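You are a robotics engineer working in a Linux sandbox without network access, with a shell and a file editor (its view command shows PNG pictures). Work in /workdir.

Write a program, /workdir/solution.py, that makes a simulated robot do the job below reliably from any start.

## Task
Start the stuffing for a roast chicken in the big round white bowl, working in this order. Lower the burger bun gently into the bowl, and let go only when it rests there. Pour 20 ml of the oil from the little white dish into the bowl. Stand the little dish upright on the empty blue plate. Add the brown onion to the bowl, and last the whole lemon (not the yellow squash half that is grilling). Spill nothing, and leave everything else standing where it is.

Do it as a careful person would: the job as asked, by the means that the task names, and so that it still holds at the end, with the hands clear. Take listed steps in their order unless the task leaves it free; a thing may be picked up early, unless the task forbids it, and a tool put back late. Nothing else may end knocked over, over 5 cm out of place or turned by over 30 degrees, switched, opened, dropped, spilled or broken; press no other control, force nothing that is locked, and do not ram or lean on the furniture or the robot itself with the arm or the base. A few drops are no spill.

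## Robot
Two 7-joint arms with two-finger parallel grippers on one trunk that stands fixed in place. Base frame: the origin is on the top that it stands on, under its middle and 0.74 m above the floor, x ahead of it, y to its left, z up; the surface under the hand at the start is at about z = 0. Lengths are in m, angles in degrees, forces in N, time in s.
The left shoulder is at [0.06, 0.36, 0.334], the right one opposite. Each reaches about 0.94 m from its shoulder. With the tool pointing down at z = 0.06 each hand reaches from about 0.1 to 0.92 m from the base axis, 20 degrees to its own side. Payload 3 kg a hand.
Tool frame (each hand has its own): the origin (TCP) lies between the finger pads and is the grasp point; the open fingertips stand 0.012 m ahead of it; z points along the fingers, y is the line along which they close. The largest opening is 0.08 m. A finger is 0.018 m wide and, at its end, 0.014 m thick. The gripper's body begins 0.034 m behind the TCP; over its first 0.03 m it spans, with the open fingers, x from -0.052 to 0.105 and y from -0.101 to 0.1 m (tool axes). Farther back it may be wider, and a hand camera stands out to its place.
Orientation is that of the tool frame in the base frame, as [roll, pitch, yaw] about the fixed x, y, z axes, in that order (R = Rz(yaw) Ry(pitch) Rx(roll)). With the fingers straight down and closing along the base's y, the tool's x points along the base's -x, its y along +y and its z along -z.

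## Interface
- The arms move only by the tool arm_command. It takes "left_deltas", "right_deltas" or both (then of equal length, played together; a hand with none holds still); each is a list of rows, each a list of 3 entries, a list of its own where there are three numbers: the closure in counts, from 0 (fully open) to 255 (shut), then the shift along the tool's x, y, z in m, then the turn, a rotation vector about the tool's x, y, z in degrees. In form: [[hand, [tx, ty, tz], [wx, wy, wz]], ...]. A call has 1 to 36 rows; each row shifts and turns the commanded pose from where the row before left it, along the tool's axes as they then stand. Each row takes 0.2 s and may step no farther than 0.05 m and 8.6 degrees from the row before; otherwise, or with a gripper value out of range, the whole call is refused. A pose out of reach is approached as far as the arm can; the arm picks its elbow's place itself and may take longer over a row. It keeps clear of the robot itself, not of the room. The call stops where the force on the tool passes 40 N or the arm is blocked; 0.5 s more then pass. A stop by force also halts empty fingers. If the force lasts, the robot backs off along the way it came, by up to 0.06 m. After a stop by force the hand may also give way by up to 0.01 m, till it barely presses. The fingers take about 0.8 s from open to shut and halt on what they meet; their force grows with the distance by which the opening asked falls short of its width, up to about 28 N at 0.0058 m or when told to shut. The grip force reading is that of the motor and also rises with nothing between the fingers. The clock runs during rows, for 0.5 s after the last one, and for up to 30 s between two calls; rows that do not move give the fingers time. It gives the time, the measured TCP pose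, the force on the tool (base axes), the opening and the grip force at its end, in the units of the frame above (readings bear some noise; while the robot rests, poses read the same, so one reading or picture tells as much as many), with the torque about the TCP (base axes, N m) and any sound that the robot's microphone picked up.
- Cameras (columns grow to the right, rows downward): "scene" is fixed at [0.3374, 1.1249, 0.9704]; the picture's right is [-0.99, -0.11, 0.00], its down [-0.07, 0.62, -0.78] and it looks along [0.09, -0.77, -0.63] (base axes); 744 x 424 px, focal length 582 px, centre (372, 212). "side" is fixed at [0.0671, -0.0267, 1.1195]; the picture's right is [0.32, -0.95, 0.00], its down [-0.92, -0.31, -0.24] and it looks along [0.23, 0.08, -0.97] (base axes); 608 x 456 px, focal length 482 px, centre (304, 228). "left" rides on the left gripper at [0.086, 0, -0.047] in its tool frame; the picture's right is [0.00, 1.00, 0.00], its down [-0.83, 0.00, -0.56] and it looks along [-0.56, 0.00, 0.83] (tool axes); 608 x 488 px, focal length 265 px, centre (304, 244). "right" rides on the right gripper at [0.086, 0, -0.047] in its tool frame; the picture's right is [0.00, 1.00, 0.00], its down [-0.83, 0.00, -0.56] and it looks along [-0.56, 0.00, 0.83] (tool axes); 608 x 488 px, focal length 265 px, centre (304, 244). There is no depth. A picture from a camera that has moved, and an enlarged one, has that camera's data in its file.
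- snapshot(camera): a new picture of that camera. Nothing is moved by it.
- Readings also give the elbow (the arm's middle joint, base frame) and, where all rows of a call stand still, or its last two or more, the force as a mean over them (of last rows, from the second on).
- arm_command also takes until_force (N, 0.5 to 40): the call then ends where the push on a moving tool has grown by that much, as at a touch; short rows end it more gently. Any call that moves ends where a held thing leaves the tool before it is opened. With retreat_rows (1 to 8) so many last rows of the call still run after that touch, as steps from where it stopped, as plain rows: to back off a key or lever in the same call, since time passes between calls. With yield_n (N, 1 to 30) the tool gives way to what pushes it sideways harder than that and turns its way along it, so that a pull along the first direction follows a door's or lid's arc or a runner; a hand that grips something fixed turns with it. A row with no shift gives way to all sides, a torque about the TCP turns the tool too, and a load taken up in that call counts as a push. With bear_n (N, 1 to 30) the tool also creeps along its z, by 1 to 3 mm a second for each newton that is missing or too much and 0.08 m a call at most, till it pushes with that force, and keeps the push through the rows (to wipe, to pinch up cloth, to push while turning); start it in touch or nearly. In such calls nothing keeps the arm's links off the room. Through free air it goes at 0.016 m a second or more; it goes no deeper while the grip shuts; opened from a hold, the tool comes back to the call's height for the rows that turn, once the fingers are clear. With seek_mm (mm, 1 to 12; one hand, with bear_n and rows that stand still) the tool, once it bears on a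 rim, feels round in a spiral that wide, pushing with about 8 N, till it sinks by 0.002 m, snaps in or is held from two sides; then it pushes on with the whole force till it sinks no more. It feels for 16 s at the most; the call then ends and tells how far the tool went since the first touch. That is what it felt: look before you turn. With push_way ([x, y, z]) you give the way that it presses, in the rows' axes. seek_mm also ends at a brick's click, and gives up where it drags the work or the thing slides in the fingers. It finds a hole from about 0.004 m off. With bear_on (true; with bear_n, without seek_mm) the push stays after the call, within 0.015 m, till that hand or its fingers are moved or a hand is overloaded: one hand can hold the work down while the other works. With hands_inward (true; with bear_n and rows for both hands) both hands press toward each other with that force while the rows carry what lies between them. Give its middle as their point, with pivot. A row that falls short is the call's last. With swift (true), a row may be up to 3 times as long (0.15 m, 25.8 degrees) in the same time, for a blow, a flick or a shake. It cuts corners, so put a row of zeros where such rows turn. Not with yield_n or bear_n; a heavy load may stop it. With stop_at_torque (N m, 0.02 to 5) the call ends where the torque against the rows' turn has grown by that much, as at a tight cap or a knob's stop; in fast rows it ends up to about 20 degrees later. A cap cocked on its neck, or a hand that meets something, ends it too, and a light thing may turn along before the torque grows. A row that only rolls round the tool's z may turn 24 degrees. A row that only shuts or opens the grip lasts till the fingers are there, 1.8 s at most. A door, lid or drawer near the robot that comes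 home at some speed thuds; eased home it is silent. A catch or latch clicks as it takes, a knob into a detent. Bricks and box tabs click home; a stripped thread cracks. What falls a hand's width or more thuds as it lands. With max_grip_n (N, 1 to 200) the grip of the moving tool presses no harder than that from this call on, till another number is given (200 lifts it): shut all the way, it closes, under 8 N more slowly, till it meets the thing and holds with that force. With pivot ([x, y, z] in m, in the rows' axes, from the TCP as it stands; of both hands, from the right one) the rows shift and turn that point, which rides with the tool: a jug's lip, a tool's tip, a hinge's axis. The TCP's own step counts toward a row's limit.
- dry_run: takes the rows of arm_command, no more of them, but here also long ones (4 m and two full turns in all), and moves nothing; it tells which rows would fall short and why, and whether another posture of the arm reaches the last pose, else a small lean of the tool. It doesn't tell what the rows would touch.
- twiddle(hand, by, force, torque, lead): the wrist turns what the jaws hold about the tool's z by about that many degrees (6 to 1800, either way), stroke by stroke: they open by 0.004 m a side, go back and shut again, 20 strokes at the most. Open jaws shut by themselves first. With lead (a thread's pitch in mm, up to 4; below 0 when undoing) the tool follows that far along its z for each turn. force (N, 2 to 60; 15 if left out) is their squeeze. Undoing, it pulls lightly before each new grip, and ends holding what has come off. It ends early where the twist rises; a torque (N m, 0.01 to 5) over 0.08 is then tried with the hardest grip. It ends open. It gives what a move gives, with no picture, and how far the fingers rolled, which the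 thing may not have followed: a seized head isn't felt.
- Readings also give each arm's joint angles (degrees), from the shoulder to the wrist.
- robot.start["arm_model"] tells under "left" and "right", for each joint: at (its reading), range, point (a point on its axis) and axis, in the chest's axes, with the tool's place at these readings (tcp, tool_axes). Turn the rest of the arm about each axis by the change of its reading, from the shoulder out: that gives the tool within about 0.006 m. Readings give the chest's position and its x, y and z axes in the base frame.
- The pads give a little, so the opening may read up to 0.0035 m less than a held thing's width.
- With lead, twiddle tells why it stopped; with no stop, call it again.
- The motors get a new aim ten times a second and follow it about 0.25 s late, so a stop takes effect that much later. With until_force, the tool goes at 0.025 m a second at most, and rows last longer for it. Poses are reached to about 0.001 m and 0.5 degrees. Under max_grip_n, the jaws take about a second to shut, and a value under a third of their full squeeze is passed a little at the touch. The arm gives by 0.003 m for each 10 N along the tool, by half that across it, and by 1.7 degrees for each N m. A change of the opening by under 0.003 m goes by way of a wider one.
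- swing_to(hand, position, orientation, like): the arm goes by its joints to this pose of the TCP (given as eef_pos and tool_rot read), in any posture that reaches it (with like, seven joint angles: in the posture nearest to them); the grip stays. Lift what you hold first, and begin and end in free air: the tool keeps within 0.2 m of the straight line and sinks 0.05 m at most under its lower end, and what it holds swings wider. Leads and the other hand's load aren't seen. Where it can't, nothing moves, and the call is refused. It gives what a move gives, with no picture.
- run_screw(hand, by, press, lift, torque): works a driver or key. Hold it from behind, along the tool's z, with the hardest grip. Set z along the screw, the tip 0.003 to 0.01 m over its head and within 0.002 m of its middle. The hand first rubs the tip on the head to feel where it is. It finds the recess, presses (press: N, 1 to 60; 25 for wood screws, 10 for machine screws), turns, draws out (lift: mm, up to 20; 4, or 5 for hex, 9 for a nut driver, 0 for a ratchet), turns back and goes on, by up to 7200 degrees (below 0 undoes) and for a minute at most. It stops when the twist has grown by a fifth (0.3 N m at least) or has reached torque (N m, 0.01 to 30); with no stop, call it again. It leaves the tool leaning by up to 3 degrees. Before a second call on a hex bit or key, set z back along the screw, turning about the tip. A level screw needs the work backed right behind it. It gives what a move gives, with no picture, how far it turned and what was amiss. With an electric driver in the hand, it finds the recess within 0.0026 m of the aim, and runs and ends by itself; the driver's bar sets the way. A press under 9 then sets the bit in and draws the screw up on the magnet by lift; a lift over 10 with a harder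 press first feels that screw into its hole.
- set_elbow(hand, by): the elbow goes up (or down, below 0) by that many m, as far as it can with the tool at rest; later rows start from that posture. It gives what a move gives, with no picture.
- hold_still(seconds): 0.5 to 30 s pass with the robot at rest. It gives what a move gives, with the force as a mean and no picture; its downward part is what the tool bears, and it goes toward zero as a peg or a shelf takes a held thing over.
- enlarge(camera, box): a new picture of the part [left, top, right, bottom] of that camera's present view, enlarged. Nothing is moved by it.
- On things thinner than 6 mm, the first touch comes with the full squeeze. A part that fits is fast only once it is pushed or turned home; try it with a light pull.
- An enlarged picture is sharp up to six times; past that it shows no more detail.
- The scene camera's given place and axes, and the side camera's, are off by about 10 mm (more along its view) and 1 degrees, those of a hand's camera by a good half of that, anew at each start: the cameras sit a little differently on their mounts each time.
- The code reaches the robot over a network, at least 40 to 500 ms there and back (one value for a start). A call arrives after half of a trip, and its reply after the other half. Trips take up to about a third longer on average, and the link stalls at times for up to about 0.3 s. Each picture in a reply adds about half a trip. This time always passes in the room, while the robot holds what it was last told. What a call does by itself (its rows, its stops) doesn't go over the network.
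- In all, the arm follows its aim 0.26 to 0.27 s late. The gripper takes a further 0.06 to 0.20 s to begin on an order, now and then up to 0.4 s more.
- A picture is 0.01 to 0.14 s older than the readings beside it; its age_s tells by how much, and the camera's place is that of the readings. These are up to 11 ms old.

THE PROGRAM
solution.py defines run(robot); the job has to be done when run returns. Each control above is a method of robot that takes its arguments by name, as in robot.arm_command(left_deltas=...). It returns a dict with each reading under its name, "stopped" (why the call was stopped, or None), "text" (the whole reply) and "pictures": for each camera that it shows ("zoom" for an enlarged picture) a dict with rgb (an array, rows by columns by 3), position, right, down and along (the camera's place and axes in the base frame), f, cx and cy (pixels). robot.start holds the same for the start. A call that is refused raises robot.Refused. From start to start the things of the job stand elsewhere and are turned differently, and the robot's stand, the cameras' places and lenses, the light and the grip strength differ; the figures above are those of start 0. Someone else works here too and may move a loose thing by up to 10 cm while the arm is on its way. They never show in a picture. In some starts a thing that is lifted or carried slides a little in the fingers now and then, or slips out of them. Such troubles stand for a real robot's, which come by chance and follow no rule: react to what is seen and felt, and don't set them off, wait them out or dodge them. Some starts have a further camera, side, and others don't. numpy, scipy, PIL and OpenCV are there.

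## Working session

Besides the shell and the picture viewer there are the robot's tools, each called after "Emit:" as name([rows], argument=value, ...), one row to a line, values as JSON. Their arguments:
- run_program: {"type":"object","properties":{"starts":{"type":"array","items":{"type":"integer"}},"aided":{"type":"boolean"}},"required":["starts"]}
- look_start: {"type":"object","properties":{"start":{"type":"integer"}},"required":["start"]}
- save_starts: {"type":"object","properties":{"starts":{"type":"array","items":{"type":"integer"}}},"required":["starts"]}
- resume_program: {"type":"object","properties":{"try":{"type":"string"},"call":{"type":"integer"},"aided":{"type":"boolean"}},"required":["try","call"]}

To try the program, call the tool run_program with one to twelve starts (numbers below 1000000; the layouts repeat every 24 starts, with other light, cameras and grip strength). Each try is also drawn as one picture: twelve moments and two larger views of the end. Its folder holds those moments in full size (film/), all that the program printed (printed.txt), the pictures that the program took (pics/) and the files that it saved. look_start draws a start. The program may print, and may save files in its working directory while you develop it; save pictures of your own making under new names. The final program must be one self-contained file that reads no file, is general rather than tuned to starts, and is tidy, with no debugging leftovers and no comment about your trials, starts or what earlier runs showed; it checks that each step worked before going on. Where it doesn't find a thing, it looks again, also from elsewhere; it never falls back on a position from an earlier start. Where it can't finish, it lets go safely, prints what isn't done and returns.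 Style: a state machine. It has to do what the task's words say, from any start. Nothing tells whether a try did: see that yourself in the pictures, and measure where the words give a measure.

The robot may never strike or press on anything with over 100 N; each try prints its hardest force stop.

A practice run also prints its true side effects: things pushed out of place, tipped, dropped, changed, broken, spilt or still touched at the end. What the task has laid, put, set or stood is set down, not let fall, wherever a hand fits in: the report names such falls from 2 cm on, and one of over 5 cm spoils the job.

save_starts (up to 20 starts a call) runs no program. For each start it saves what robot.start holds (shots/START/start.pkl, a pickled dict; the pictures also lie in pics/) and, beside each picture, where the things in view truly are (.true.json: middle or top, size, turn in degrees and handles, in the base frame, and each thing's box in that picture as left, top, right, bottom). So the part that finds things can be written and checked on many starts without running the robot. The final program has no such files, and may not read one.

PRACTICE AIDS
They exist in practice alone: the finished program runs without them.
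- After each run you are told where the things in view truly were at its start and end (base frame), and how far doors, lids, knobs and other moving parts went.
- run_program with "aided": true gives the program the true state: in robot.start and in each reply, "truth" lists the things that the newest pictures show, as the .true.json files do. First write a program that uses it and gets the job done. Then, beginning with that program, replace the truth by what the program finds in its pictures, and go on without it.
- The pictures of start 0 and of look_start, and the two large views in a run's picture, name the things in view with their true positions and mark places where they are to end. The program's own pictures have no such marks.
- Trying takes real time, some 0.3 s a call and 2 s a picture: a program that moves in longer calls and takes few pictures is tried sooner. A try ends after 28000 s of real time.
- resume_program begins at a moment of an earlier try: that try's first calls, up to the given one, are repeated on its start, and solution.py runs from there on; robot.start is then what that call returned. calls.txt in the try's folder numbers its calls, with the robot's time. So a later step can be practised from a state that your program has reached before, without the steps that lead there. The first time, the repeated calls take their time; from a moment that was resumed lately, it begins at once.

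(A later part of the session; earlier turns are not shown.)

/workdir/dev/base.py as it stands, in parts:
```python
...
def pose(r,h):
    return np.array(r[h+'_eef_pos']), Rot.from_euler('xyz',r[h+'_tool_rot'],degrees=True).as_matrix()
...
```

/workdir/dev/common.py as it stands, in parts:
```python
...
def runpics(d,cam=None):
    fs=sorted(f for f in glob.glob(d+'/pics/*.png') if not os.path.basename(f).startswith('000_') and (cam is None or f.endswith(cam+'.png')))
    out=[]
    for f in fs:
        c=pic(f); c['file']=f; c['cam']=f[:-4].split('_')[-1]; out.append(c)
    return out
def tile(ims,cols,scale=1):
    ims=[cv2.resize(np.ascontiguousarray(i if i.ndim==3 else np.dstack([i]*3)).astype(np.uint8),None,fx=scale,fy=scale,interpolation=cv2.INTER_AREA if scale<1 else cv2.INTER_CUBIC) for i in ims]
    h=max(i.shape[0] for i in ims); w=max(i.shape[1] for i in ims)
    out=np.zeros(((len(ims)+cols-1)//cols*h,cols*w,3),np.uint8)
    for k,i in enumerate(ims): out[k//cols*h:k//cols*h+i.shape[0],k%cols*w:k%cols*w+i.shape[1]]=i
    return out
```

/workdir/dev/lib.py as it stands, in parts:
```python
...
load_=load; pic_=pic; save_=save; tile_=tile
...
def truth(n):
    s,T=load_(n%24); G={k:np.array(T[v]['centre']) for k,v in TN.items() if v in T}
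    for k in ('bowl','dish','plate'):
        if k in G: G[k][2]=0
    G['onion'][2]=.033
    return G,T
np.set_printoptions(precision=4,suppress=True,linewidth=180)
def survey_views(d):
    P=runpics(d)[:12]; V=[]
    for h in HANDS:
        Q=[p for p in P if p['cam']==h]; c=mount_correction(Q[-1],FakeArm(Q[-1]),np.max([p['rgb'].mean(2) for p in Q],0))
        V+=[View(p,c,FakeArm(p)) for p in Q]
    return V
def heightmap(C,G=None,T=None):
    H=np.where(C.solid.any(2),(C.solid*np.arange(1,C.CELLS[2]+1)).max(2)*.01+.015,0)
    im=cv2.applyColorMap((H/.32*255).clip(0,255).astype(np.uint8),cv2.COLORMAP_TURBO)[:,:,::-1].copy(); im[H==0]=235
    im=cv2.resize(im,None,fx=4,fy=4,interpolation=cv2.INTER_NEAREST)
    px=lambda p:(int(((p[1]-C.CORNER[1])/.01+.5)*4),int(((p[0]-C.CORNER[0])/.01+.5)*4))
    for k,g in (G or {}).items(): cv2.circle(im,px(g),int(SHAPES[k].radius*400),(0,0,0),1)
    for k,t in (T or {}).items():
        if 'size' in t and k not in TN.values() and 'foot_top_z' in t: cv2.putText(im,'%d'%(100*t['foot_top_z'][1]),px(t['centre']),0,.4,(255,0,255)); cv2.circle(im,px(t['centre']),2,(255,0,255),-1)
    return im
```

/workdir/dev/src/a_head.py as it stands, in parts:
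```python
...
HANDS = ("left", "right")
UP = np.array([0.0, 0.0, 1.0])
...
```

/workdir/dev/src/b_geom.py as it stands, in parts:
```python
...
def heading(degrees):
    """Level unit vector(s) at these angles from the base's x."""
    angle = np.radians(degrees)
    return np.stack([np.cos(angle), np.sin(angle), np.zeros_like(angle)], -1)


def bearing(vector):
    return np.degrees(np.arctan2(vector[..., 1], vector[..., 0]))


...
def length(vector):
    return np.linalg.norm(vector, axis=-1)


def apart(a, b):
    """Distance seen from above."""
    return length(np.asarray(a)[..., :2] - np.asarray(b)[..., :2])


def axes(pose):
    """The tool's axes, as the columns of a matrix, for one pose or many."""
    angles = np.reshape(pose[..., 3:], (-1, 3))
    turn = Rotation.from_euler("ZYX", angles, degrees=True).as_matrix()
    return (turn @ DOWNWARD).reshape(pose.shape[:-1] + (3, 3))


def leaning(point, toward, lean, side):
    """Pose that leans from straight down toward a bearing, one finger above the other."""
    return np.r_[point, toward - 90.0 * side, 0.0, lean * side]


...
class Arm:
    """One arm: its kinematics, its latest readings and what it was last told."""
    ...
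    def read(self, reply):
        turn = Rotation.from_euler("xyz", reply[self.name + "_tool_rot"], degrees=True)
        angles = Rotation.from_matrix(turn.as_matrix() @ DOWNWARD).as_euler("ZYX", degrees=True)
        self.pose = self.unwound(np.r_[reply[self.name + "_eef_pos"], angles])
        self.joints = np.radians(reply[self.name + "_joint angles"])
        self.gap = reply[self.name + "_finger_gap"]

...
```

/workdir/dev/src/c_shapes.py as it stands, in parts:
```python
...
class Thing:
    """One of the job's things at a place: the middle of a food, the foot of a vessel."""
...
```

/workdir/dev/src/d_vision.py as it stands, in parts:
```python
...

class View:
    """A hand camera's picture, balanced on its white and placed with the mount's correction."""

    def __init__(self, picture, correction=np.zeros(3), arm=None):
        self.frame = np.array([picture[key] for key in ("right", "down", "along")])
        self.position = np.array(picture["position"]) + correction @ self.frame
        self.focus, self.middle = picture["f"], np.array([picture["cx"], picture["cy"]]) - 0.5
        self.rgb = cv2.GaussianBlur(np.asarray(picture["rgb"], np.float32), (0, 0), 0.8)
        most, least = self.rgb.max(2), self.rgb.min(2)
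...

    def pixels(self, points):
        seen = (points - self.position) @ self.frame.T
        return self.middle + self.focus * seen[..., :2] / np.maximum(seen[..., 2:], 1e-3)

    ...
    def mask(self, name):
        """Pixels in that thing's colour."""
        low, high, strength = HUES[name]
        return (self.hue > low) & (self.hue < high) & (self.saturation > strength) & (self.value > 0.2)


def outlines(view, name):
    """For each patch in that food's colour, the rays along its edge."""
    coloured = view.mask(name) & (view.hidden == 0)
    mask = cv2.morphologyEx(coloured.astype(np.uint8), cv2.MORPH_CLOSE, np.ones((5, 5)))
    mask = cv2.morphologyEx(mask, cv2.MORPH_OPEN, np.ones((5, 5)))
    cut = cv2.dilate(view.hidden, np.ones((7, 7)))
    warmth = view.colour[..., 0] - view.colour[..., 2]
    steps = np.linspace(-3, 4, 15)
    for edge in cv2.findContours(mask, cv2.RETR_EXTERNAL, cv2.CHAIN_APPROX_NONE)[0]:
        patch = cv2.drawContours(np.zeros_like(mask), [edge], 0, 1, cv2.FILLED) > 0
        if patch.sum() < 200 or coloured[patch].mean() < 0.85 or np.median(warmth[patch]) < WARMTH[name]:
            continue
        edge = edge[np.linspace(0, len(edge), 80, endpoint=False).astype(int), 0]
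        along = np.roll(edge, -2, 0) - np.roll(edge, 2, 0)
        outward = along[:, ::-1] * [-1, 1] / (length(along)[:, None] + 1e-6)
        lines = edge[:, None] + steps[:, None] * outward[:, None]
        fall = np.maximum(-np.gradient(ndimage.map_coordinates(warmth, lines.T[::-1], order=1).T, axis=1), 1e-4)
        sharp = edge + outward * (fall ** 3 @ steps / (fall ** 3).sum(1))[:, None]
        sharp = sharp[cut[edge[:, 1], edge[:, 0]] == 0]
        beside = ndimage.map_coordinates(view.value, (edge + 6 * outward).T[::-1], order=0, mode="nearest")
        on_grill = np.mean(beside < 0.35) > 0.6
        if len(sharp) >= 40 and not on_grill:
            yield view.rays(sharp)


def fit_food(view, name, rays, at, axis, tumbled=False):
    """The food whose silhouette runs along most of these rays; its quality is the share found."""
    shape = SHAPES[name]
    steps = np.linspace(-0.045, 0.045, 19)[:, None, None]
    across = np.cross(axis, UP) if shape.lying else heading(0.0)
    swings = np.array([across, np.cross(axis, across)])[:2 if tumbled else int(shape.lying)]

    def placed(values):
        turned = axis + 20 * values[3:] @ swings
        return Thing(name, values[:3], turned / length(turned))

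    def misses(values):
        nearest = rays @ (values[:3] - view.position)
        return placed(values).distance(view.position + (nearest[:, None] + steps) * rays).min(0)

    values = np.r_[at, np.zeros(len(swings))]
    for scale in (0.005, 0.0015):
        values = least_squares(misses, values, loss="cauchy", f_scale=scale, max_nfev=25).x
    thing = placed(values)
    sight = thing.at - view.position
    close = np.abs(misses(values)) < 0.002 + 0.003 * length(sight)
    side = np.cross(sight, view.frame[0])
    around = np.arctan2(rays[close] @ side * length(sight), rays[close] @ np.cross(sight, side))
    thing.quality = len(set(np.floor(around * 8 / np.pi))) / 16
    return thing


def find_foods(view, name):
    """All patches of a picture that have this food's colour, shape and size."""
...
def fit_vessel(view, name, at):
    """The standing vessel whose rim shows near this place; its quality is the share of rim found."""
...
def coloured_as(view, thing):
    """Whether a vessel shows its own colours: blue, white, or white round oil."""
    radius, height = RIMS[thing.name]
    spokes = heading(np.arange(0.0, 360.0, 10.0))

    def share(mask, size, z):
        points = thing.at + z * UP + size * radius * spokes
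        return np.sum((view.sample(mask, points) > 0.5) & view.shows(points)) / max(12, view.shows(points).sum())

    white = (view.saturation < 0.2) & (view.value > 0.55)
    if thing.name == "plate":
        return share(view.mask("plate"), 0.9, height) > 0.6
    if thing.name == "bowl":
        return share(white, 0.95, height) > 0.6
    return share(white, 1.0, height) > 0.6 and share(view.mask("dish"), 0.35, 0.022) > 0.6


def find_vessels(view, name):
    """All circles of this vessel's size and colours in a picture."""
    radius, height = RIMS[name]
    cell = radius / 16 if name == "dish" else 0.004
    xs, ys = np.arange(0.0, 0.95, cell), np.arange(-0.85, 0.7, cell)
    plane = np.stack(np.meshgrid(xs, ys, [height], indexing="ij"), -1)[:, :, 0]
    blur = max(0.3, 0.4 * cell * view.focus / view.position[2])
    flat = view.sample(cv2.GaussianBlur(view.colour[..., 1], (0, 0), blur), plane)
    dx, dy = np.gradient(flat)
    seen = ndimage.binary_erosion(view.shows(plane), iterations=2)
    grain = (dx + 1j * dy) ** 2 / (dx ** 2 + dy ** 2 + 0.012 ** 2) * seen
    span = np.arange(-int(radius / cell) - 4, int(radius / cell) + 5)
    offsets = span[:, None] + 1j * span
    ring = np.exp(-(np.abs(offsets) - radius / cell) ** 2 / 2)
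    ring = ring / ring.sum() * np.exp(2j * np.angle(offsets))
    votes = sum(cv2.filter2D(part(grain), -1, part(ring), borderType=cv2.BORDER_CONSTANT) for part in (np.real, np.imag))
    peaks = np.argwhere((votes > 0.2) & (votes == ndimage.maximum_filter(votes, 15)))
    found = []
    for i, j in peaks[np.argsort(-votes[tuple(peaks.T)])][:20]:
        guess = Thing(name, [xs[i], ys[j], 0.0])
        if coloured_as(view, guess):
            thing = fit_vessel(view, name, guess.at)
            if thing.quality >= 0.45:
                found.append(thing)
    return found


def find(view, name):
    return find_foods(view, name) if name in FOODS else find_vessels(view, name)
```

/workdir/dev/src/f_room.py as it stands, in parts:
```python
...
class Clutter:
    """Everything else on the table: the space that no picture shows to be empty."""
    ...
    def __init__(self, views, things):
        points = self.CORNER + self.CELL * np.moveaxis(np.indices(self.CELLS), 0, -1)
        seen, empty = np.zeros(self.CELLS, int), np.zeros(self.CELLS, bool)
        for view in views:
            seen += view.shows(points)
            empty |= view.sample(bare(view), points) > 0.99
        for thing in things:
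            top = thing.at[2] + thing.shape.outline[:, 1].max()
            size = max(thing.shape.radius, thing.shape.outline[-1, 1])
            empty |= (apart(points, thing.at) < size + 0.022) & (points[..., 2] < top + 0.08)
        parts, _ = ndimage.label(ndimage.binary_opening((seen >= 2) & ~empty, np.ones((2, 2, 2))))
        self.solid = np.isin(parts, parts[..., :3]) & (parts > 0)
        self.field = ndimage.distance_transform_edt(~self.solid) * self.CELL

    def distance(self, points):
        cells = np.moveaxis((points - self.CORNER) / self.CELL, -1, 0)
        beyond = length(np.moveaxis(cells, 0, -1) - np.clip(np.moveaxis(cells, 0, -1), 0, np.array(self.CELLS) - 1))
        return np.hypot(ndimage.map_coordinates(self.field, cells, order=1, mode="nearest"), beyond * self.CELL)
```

View /workdir/dev/v.png

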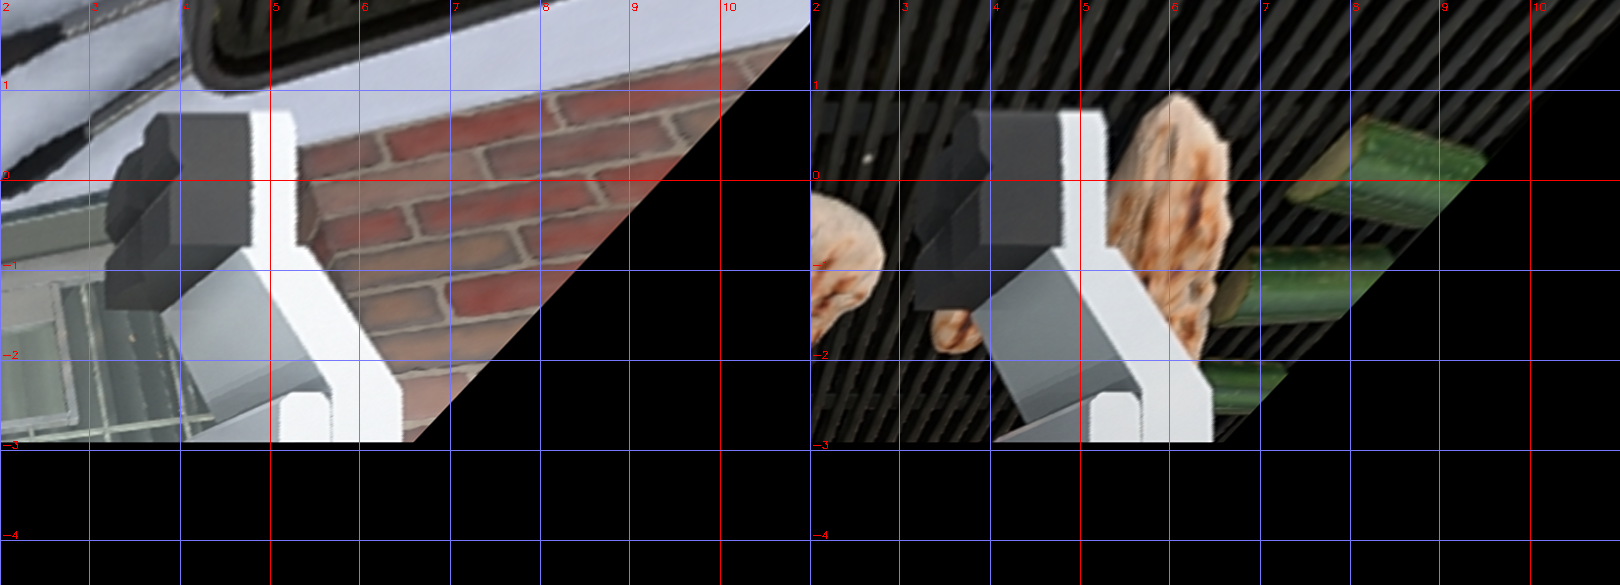

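```bash
cd /workdir && cat > dev/t5.py <<'E'
exec(open('/workdir/dev/lib.py').read())
bowl=Thing('bowl',[0,0,0])
def hand(g):
    f=[(x,g/2+y,z) for x in (-.01,.01) for y,z in [(0,.012),(.014,.012),(.014,0),(.018,-.008),(.022,-.016),(.026,-.023),(.026,-.034)]]
    b=[(x,y,-.034) for x in (-.03,0,.03) for y in np.arange(0,.102,.003)]+[(x,y,-.034) for x in np.arange(.03,.106,.01) for y in (0,.03)]
    return np.array(f),np.array(b)
for lean in (20,30,35,40,45,50,60):
    out=[]
    for r in (.04,.05,.055,.06,.065,.07,.08):
        for z in np.arange(.1,.02,-.001):
            p=leaning([r,0,z],180,lean,1); R=axes(p); ok=True
            for pts in hand(.028):
                pts=np.r_[pts,pts*[1,-1,1]]
                if bowl.distance(p[:3]+pts@R.T).min()<.004: ok=False
            if not ok: break
        z+=.001
        # bun pivots about the grip until it just touches
        for a in np.arange(80,-10,-1.):
            d=np.array([-np.cos(np.radians(a)),0,-np.sin(np.radians(a))]); n=np.array([d[2],0,-d[0]]); c=np.array([r,0,z])+.039*d
            o=SHAPES['bun'].outline; pts=np.r_[c+o[:,:1]*d+o[:,1:]*n,c-o[:3,:1]*d*0+o[:3,1:]*n]
            if bowl.distance(pts).min()>-.001 and pts[:,2].min()>.006: break
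        out.append(f'r{r*1000:.0f} z{z*1000:.0f} tilt{a:.0f} c({c[0]*1000:.0f},{c[2]*1000:.0f})')
    print(lean,' | '.join(out))
E
python3 dev/t5.py
```

```text
20 r40 z60 tilt22 c(4,45) | r50 z56 tilt18 c(13,44) | r55 z61 tilt23 c(19,46) | r60 z65 tilt26 c(25,48) | r65 z69 tilt31 c(32,49) | r70 z77 tilt39 c(40,52) | r80 z91 tilt56 c(58,59)
30 r40 z72 tilt34 c(8,50) | r50 z66 tilt28 c(16,48) | r55 z70 tilt32 c(22,49) | r60 z71 tilt33 c(27,50) | r65 z75 tilt37 c(34,52) | r70 z79 tilt41 c(41,53) | r80 z90 tilt55 c(58,58)
35 r40 z78 tilt40 c(10,53) | r50 z71 tilt33 c(17,50) | r55 z74 tilt36 c(23,51) | r60 z75 tilt37 c(29,52) | r65 z78 tilt40 c(35,53) | r70 z81 tilt44 c(42,54) | r80 z88 tilt53 c(57,57)
40 r40 z85 tilt49 c(14,56) | r50 z77 tilt39 c(20,52) | r55 z77 tilt39 c(25,52) | r60 z79 tilt41 c(31,53) | r65 z81 tilt44 c(37,54) | r70 z82 tilt45 c(42,54) | r80 z88 tilt53 c(57,57)
45 r40 z93 tilt65 c(24,58) | r50 z83 tilt46 c(23,55) | r55 z80 tilt42 c(26,54) | r60 z83 tilt46 c(33,55) | r65 z84 tilt48 c(39,55) | r70 z85 tilt49 c(44,56) | r80 z88 tilt53 c(57,57)
50 r40 z101 tilt80 c(33,63) | r50 z90 tilt57 c(29,57) | r55 z84 tilt48 c(29,55) | r60 z86 tilt50 c(35,56) | r65 z86 tilt50 c(40,56) | r70 z88 tilt54 c(47,56) | r80 z90 tilt55 c(58,58)
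60 r40 z101 tilt80 c(33,63) | r50 z101 tilt80 c(43,63) | r55 z99 tilt79 c(48,61) | r60 z91 tilt60 c(40,57) | r65 z94 tilt65 c(49,59) | r70 z93 tilt62 c(52,59) | r80 z94 tilt66 c(64,58)
```

```bash
cd /workdir && python3 - <<'E'
s=open('dev/src/d_vision.py').read()
a=s.index('class View'); b=s.index('    def pixels')
s=s[:a]+'''class Eye:
    """A hand camera's mount in the tool frame: as it is given, and as it has been found to be."""

    def __init__(self, picture, pose):
        self.given_frame = np.array([picture[key] for key in ("right", "down", "along")]) @ axes(pose)
        self.given_place = (np.array(picture["position"]) - pose[:3]) @ axes(pose)
        self.shift, self.turn = np.zeros(3), np.zeros(3)

    def placed(self, tcp, tool):
        """The camera's position and axes in the base frame."""
        tool = tool @ Rotation.from_rotvec(self.turn).as_matrix()
        return tcp + tool @ (self.given_place + self.shift), self.given_frame @ tool.T


class View:
    """A hand camera's picture, balanced on its own white."""

    def __init__(self, picture, eye, gap):
        self.eye, self.gap = eye, gap
        given = np.array([picture[key] for key in ("right", "down", "along")])
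        self.tool = Rotation.from_matrix(given.T @ eye.given_frame).as_matrix()
        self.tcp = np.array(picture["position"]) - self.tool @ eye.given_place
        self.focus, self.middle = picture["f"], np.array([picture["cx"], picture["cy"]]) - 0.5
        self.rgb = cv2.GaussianBlur(np.asarray(picture["rgb"], np.float32), (0, 0), 0.8)
        most, least = self.rgb.max(2), self.rgb.min(2)
        white = np.median(self.rgb[(least >= 0.7 * most) & (most >= 0.6 * np.percentile(least, 90))], axis=0)
        self.colour = self.rgb / np.maximum(np.nan_to_num(white), 1.0)
        self.hue, self.saturation, self.value = cv2.split(cv2.cvtColor(self.colour, cv2.COLOR_RGB2HSV))
        self.place()

    def place(self):
        """Take over the mount as it is known now, and mark what the fingers hide."""
        self.position, self.frame = self.eye.placed(self.tcp, self.tool)
        self.hidden = np.ones(self.hue.shape, np.uint8)
        self.hidden[3:-25, 3:-3] = 0
        for side in (-1, 1):
            finger = [(x, side * (self.gap / 2 + y), z) for x in (-0.0115, 0.0115)
                      for y, z in ((-0.002, 0.012), (0.015, 0.012), (-0.002, -0.04), (0.034, -0.04))]
            corners = self.pixels(self.tcp + finger @ self.tool.T)
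            cv2.fillConvexPoly(self.hidden, cv2.convexHull(corners.astype(np.int32)), 1)

'''+s[b:]
s=s.replace('''        if patch.sum() < 200 or coloured[patch].mean() < 0.85 or np.median(warmth[patch]) < WARMTH[name]:
            continue
        edge = edge[np.linspace(0, len(edge), 80, endpoint=False).astype(int), 0]
''','''        if patch.sum() < 200 or coloured[patch].mean() < 0.85:
            continue
        if np.median(warmth[patch]) < WARMTH[name] or np.median(view.saturation[patch]) < 0.48:
            continue
        edge = edge[np.linspace(0, len(edge), int(np.clip(len(edge) / 4, 80, 160)), endpoint=False).astype(int), 0]
''')
s=s.replace("def fit_food(view, name, rays, at, axis, tumbled=False):","def fit_food(view, name, rays, at, axis):")
s=s.replace('''    across = np.cross(axis, UP) if shape.lying else heading(0.0)
    swings = np.array([across, np.cross(axis, across)])[:2 if tumbled else int(shape.lying)]

    def placed(values):
        turned = axis + 20 * values[3:] @ swings
        return Thing(name, values[:3], turned / length(turned))
''','''
    def placed(values):
        return Thing(name, values[:3], heading(bearing(axis) + 1000 * values[3]) if shape.lying else UP)
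''').replace("values = np.r_[at, np.zeros(len(swings))]","values = np.r_[at, 0.0] if shape.lying else at")
s=s.replace('''    return share(white, 1.0, height) > 0.6 and share(view.mask("dish"), 0.35, 0.022) > 0.6''','''    oil = view.mask("dish") & (view.colour[..., 0] - view.colour[..., 2] < WARMTH["lemon"])
    return share(white, 1.0, height) > 0.6 and share(oil, 0.35, 0.022) > 0.6''')
s=s.replace("            if thing.quality >= 0.45:\n","            if thing.quality >= 0.6:\n")
s=s.replace('''def find(view, name):
    return find_foods(view, name) if name in FOODS else find_vessels(view, name)
''','''def find(view, name):
    """Everything in a picture that looks like this thing and is at a height where it can be."""
    found = find_foods(view, name) if name in FOODS else find_vessels(view, name)
    return [thing for thing in found if -0.02 < thing.at[2] < (0.19 if name == "bun" else 0.1)]


def find_again(view, known):
    """The thing where it was, or else near there; None if this picture does not show it."""
    if known.name in FOODS:
        found = [fit_food(view, known.name, rays, known.at, known.axis) for rays in outlines(view, known.name)
                 if length(rays - (known.at - view.position) / length(known.at - view.position)).min()
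                 < 0.07 / length(known.at - view.position)]
    else:
        found = [thing for thing in [fit_vessel(view, known.name, known.at)] if coloured_as(view, thing)]
    found = [thing for thing in found if thing.quality >= 0.55 and length(thing.at - known.at) < 0.02]
    if not found or max(thing.quality for thing in found) < 0.75:
        found += [thing for thing in find(view, known.name) if apart(thing.at, known.at) < 0.15]
    return max(found, key=lambda thing: thing.quality - length(thing.at - known.at), default=None)


def agreed(views, name):
    """The sightings (view, thing) of one thing on which the most pictures agree."""
    sightings = [(view, thing) for view in views for thing in find(view, name)]
    groups = [[(view, thing) for view, thing in sightings if length(thing.at - middle.at) < 0.03]
              for _, middle in sightings]
    groups = [group for group in groups if len({id(view) for view, _ in group}) >= 2]
    return max(groups, key=lambda group: sum(thing.quality for _, thing in group), default=[])
''')
open('dev/src/d_vision.py','w').write(s)

s=open('dev/src/f_room.py').read()
s=s.replace('''        parts, _ = ndimage.label(ndimage.binary_opening((seen >= 2) & ~empty, np.ones((2, 2, 2))))
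        self.solid = np.isin(parts, parts[..., :3]) & (parts > 0)
''','''        parts, _ = ndimage.label(ndimage.binary_opening((seen >= 2) & ~empty, np.ones((2, 2, 2))))
        standing = np.isin(parts, parts[..., :3]) & (parts > 0)
        self.solid = (parts > 0) & (ndimage.distance_transform_edt(~standing) * self.CELL < 0.1)
''')
a=s.index('        cells = np.moveaxis((points')
s=s[:a]+'''        cells = (points - self.CORNER) / self.CELL
        beyond = length(cells - np.clip(cells, 0, np.array(self.CELLS) - 1)) * self.CELL
        return np.hypot(ndimage.map_coordinates(self.field, np.moveaxis(cells, -1, 0), order=1, mode="nearest"), beyond)


class Post:
    """An upright cylinder on the table."""

    def __init__(self, at, radius, top):
        self.at, self.radius, self.top = at, radius, top

    def distance(self, points):
        out, above = apart(points, self.at) - self.radius, points[..., 2] - self.top
        return np.hypot(np.maximum(out, 0), np.maximum(above, 0)) + np.minimum(np.maximum(out, above), 0)
'''
open('dev/src/f_room.py','w').write(s)
E
cat > dev/src/e_mount.py <<'E'


PAD_OUTLINE = np.array([(9, 9.2, -6), (9, 8.8, 9.1), (9, -1.2, 9), (-9, 0.2, -5.9), (-9, 8.6, -5.9),
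                        (8, 8.5, -5.7)]) / 1000.0          # two runs of corners, from the finger's face


def shift_by_pads(views):
    """How far a hand camera sits from its given place, told by where the dark finger pads appear."""
    view = views[-1]
    brightest = np.sqrt(np.max([each.rgb.mean(2) for each in views], axis=0))
    shares, ends = np.linspace(0.1, 0.9, 9)[:, None, None], np.array([0, 1, 3, 4])
    edge = (PAD_OUTLINE[ends] * (1 - shares) + PAD_OUTLINE[ends + 1] * shares).reshape(-1, 3)
    along = np.tile(PAD_OUTLINE[ends + 1] - PAD_OUTLINE[ends], (len(shares), 1))
    points, outward = [], []
    for side in (-1, 1):
        here, ahead = (view.tcp + (local + [0, view.gap / 2, 0]) * [1, side, 1] @ view.tool.T
                       for local in (edge, edge + 0.01 * along))
        tangent = view.pixels(ahead) - view.pixels(here)
        points.append(here)
        outward.append(side * tangent[:, ::-1] * [-1, 1] / length(tangent)[:, None])
    points, outward = np.concatenate(points), np.concatenate(outward)
    best = np.zeros(3)
    for step, count, width in ((0.002, 13, 3.0), (0.0007, 4, 1.5), (0.0002, 4, 1.0)):
        shade = cv2.GaussianBlur(brightest, (0, 0), width)
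        grid = best + step * (np.indices((2 * count + 1,) * 3).reshape(3, -1).T - count)
        pixels = view.pixels(points - (grid @ view.tool.T)[:, None])
        outer, inner = (ndimage.map_coordinates(shade, (pixels + way * width * outward).T[::-1], order=1)
                        for way in (1, -1))
        best = grid[np.argmax((outer - inner).mean(0))]
    return best


def reconcile(sightings, eyes):
    """Places of the things, and turns of these cameras' mounts, that suit all the sightings best."""
    names = list(sightings)
    first = np.array([np.median([thing.at for _, thing in sightings[name]], axis=0) for name in names])
    marks = [(k, view, thing.quality, RIMS[name][1] * UP if name in RIMS else np.zeros(3), thing.at)
             for k, name in enumerate(names) for view, thing in sightings[name]]
    seen = [view.frame @ (at + rim - view.position) for _, view, _, rim, at in marks]
    held = np.array([[0.0, 0.0, 30.0 if name in RIMS else 0.2] for name in names])

    def misses(values):
        moves = values[:first.size].reshape(-1, 3)
        for eye, turn in zip(eyes, values[first.size:].reshape(-1, 3)):
            eye.turn = turn
        errors = [(held * moves).ravel(), 0.1 * values[first.size:]]
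        for (k, view, quality, rim, _), was in zip(marks, seen):
            position, frame = view.eye.placed(view.tcp, view.tool)
            now = frame @ (first[k] + moves[k] + rim - position)
            errors.append(quality ** 2 * (now / length(now) - was / length(was)))
        return np.concatenate(errors)

    best = least_squares(misses, np.zeros(first.size + 3 * len(eyes)), loss="soft_l1", f_scale=0.002, max_nfev=20).x
    misses(best)
    places = first + best[:first.size].reshape(-1, 3)
    surest = {name: max(sightings[name], key=lambda s: s[1].quality - apart(s[0].position, s[1].at))[1] for name in names}
    return {name: Thing(name, at, surest[name].axis) for name, at in zip(names, places)}
E
python3 - <<'E'
s=open('/workdir/dev/lib.py').read()
a=s.index('def survey_views'); b=s.index('def heightmap')
s=s[:a]+'''def nominal_eye():
    s,_=load_(0); return Eye(s['pictures']['right'],Arm(s,'right').pose)
def survey_views(d,n=12):
    P=runpics(d)[:n]; V=[]; E={h:nominal_eye() for h in HANDS}
    for h in HANDS:
        Q=[View(p,E[h],.08) for p in P if p['cam']==h]; E[h].shift=shift_by_pads(Q)
        for v in Q: v.place()
        V+=Q
    S={k:agreed(V,k) for k in SHAPES}; S={k:v for k,v in S.items() if v}
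    things=reconcile(S,list(E.values()))
    for v in V: v.place()
    return V,E,things,S
'''+s[b:]
open('/workdir/dev/lib.py','w').write(s)
E
cat > dev/t7.py <<'E'
exec(open('/workdir/dev/lib.py').read())
import time
ims=[]; ER={k:[] for k in SHAPES}
for d in sorted(glob.glob('runs/01[34]_*')):
    n=int(d.split('start')[1]); G,T=truth(n); t=time.time(); V,E,things,S=survey_views(d); t1=time.time()
    C=Clutter(V,things.values())
    c=np.array(T['lemon']['corners']); la=bearing(c[0]-c[2])
    print(n,'%.1f %.1f'%(t1-t,time.time()-t1),' '.join(f"{k}{len(S[k])}{((things[k].at-G[k])*1000).round().astype(int).tolist()}".replace(' ','') for k in things),'lem',round((bearing(things['lemon'].axis)-la+90)%180-90))
    for k in things: ER[k].append((things[k].at-G[k])*1000)
    pickle.dump((things,C),open(f'dev/world_{n}.pkl','wb'))
for k,v in ER.items(): print(k,np.mean(v,0).round(1),np.std(v,0).round(1))
E
python3 dev/t7.py
```

```text
25 9.2 0.8 bun6[-1,0,0] onion3[-1,1,-5] lemon6[-1,0,0] bowl7[-3,1,0] dish5[-2,1,0] plate6[0,0,0] lem 81
26 7.5 0.8 bun6[0,-1,2] onion4[0,-1,-3] lemon6[-2,-1,0] bowl6[-2,0,0] dish4[-2,0,0] plate6[0,-1,0] lem 76
28 6.9 0.8 bun5[-1,0,1] onion3[-2,0,-4] lemon8[-2,0,0] bowl6[-4,0,0] dish6[-3,0,0] plate6[-1,0,0] lem -1
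31 6.8 0.8 bun4[-1,0,0] onion3[-1,-1,-3] lemon8[0,0,0] bowl6[-2,1,0] dish4[-1,1,0] plate6[0,0,0] lem 0
32 7.8 1.5 bun6[0,0,1] onion3[0,0,-3] lemon8[-1,0,0] bowl6[-2,1,0] dish4[-1,1,0] plate6[0,1,0] lem 80
33 10.9 1.5 bun5[-1,0,0] onion2[0,0,-5] lemon6[-1,-1,0] bowl6[-2,0,0] dish8[-2,0,0] plate5[0,-1,0] lem 78
36 11.8 1.5 bun6[0,0,2] onion2[-1,0,-5] lemon6[-1,0,0] bowl6[-2,1,0] dish4[-1,1,0] plate6[0,0,0] lem 0
37 11.6 1.5 bun6[-1,0,0] onion4[0,0,-5] lemon6[-1,1,0] bowl6[-2,0,0] dish4[-1,1,0] plate6[0,0,0] lem 78
40 10.3 0.8 bun4[-1,0,0] onion3[0,0,-3] lemon6[0,1,0] bowl8[-2,1,0] dish8[-1,1,0] plate5[0,1,0] lem -1
41 6.5 0.8 bun6[0,0,0] onion4[0,1,-6] lemon6[-1,0,-1] bowl6[-2,1,0] dish4[-1,0,0] plate6[1,0,0] lem 80
49 10.0 1.1 bun9[0,-1,0] onion4[-1,0,-4] lemon9[0,-2,0] bowl11[-2,0,0] dish8[-1,0,0] plate10[0,-1,0] lem 79
55 10.0 1.1 bun8[0,-1,1] onion4[1,-2,-3] lemon12[1,-1,0] bowl10[-1,0,0] dish9[-1,0,0] plate10[1,-1,0] lem -1
57 10.0 1.1 bun7[0,1,0] onion3[1,0,-4] lemon7[0,-1,-1] bowl10[-1,1,0] dish12[0,1,0] plate9[1,0,0] lem 78
63 9.8 1.1 bun7[0,0,1] onion4[0,1,-5] lemon8[1,0,0] bowl10[-2,1,0] dish7[-1,2,0] plate9[1,0,0] lem 0
65 9.2 1.3 bun9[-1,0,1] onion5[0,0,-3] lemon9[-1,0,0] bowl9[-3,1,0] dish8[-2,1,0] plate10[0,0,0] lem 79
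bun [-0.5 -0.   0.7] [0.5 0.4 0.6]
onion [-0.2 -0.1 -4.1] [0.8 0.7 1.1]
lemon [-0.6 -0.2  0. ] [1.  0.7 0.4]
bowl [-2.1  0.7 -0. ] [0.6 0.4 0. ]
dish [-1.3  0.7 -0. ] [0.6 0.5 0. ]
plate [ 0.2 -0.2 -0. ] [0.7 0.5 0. ]
```

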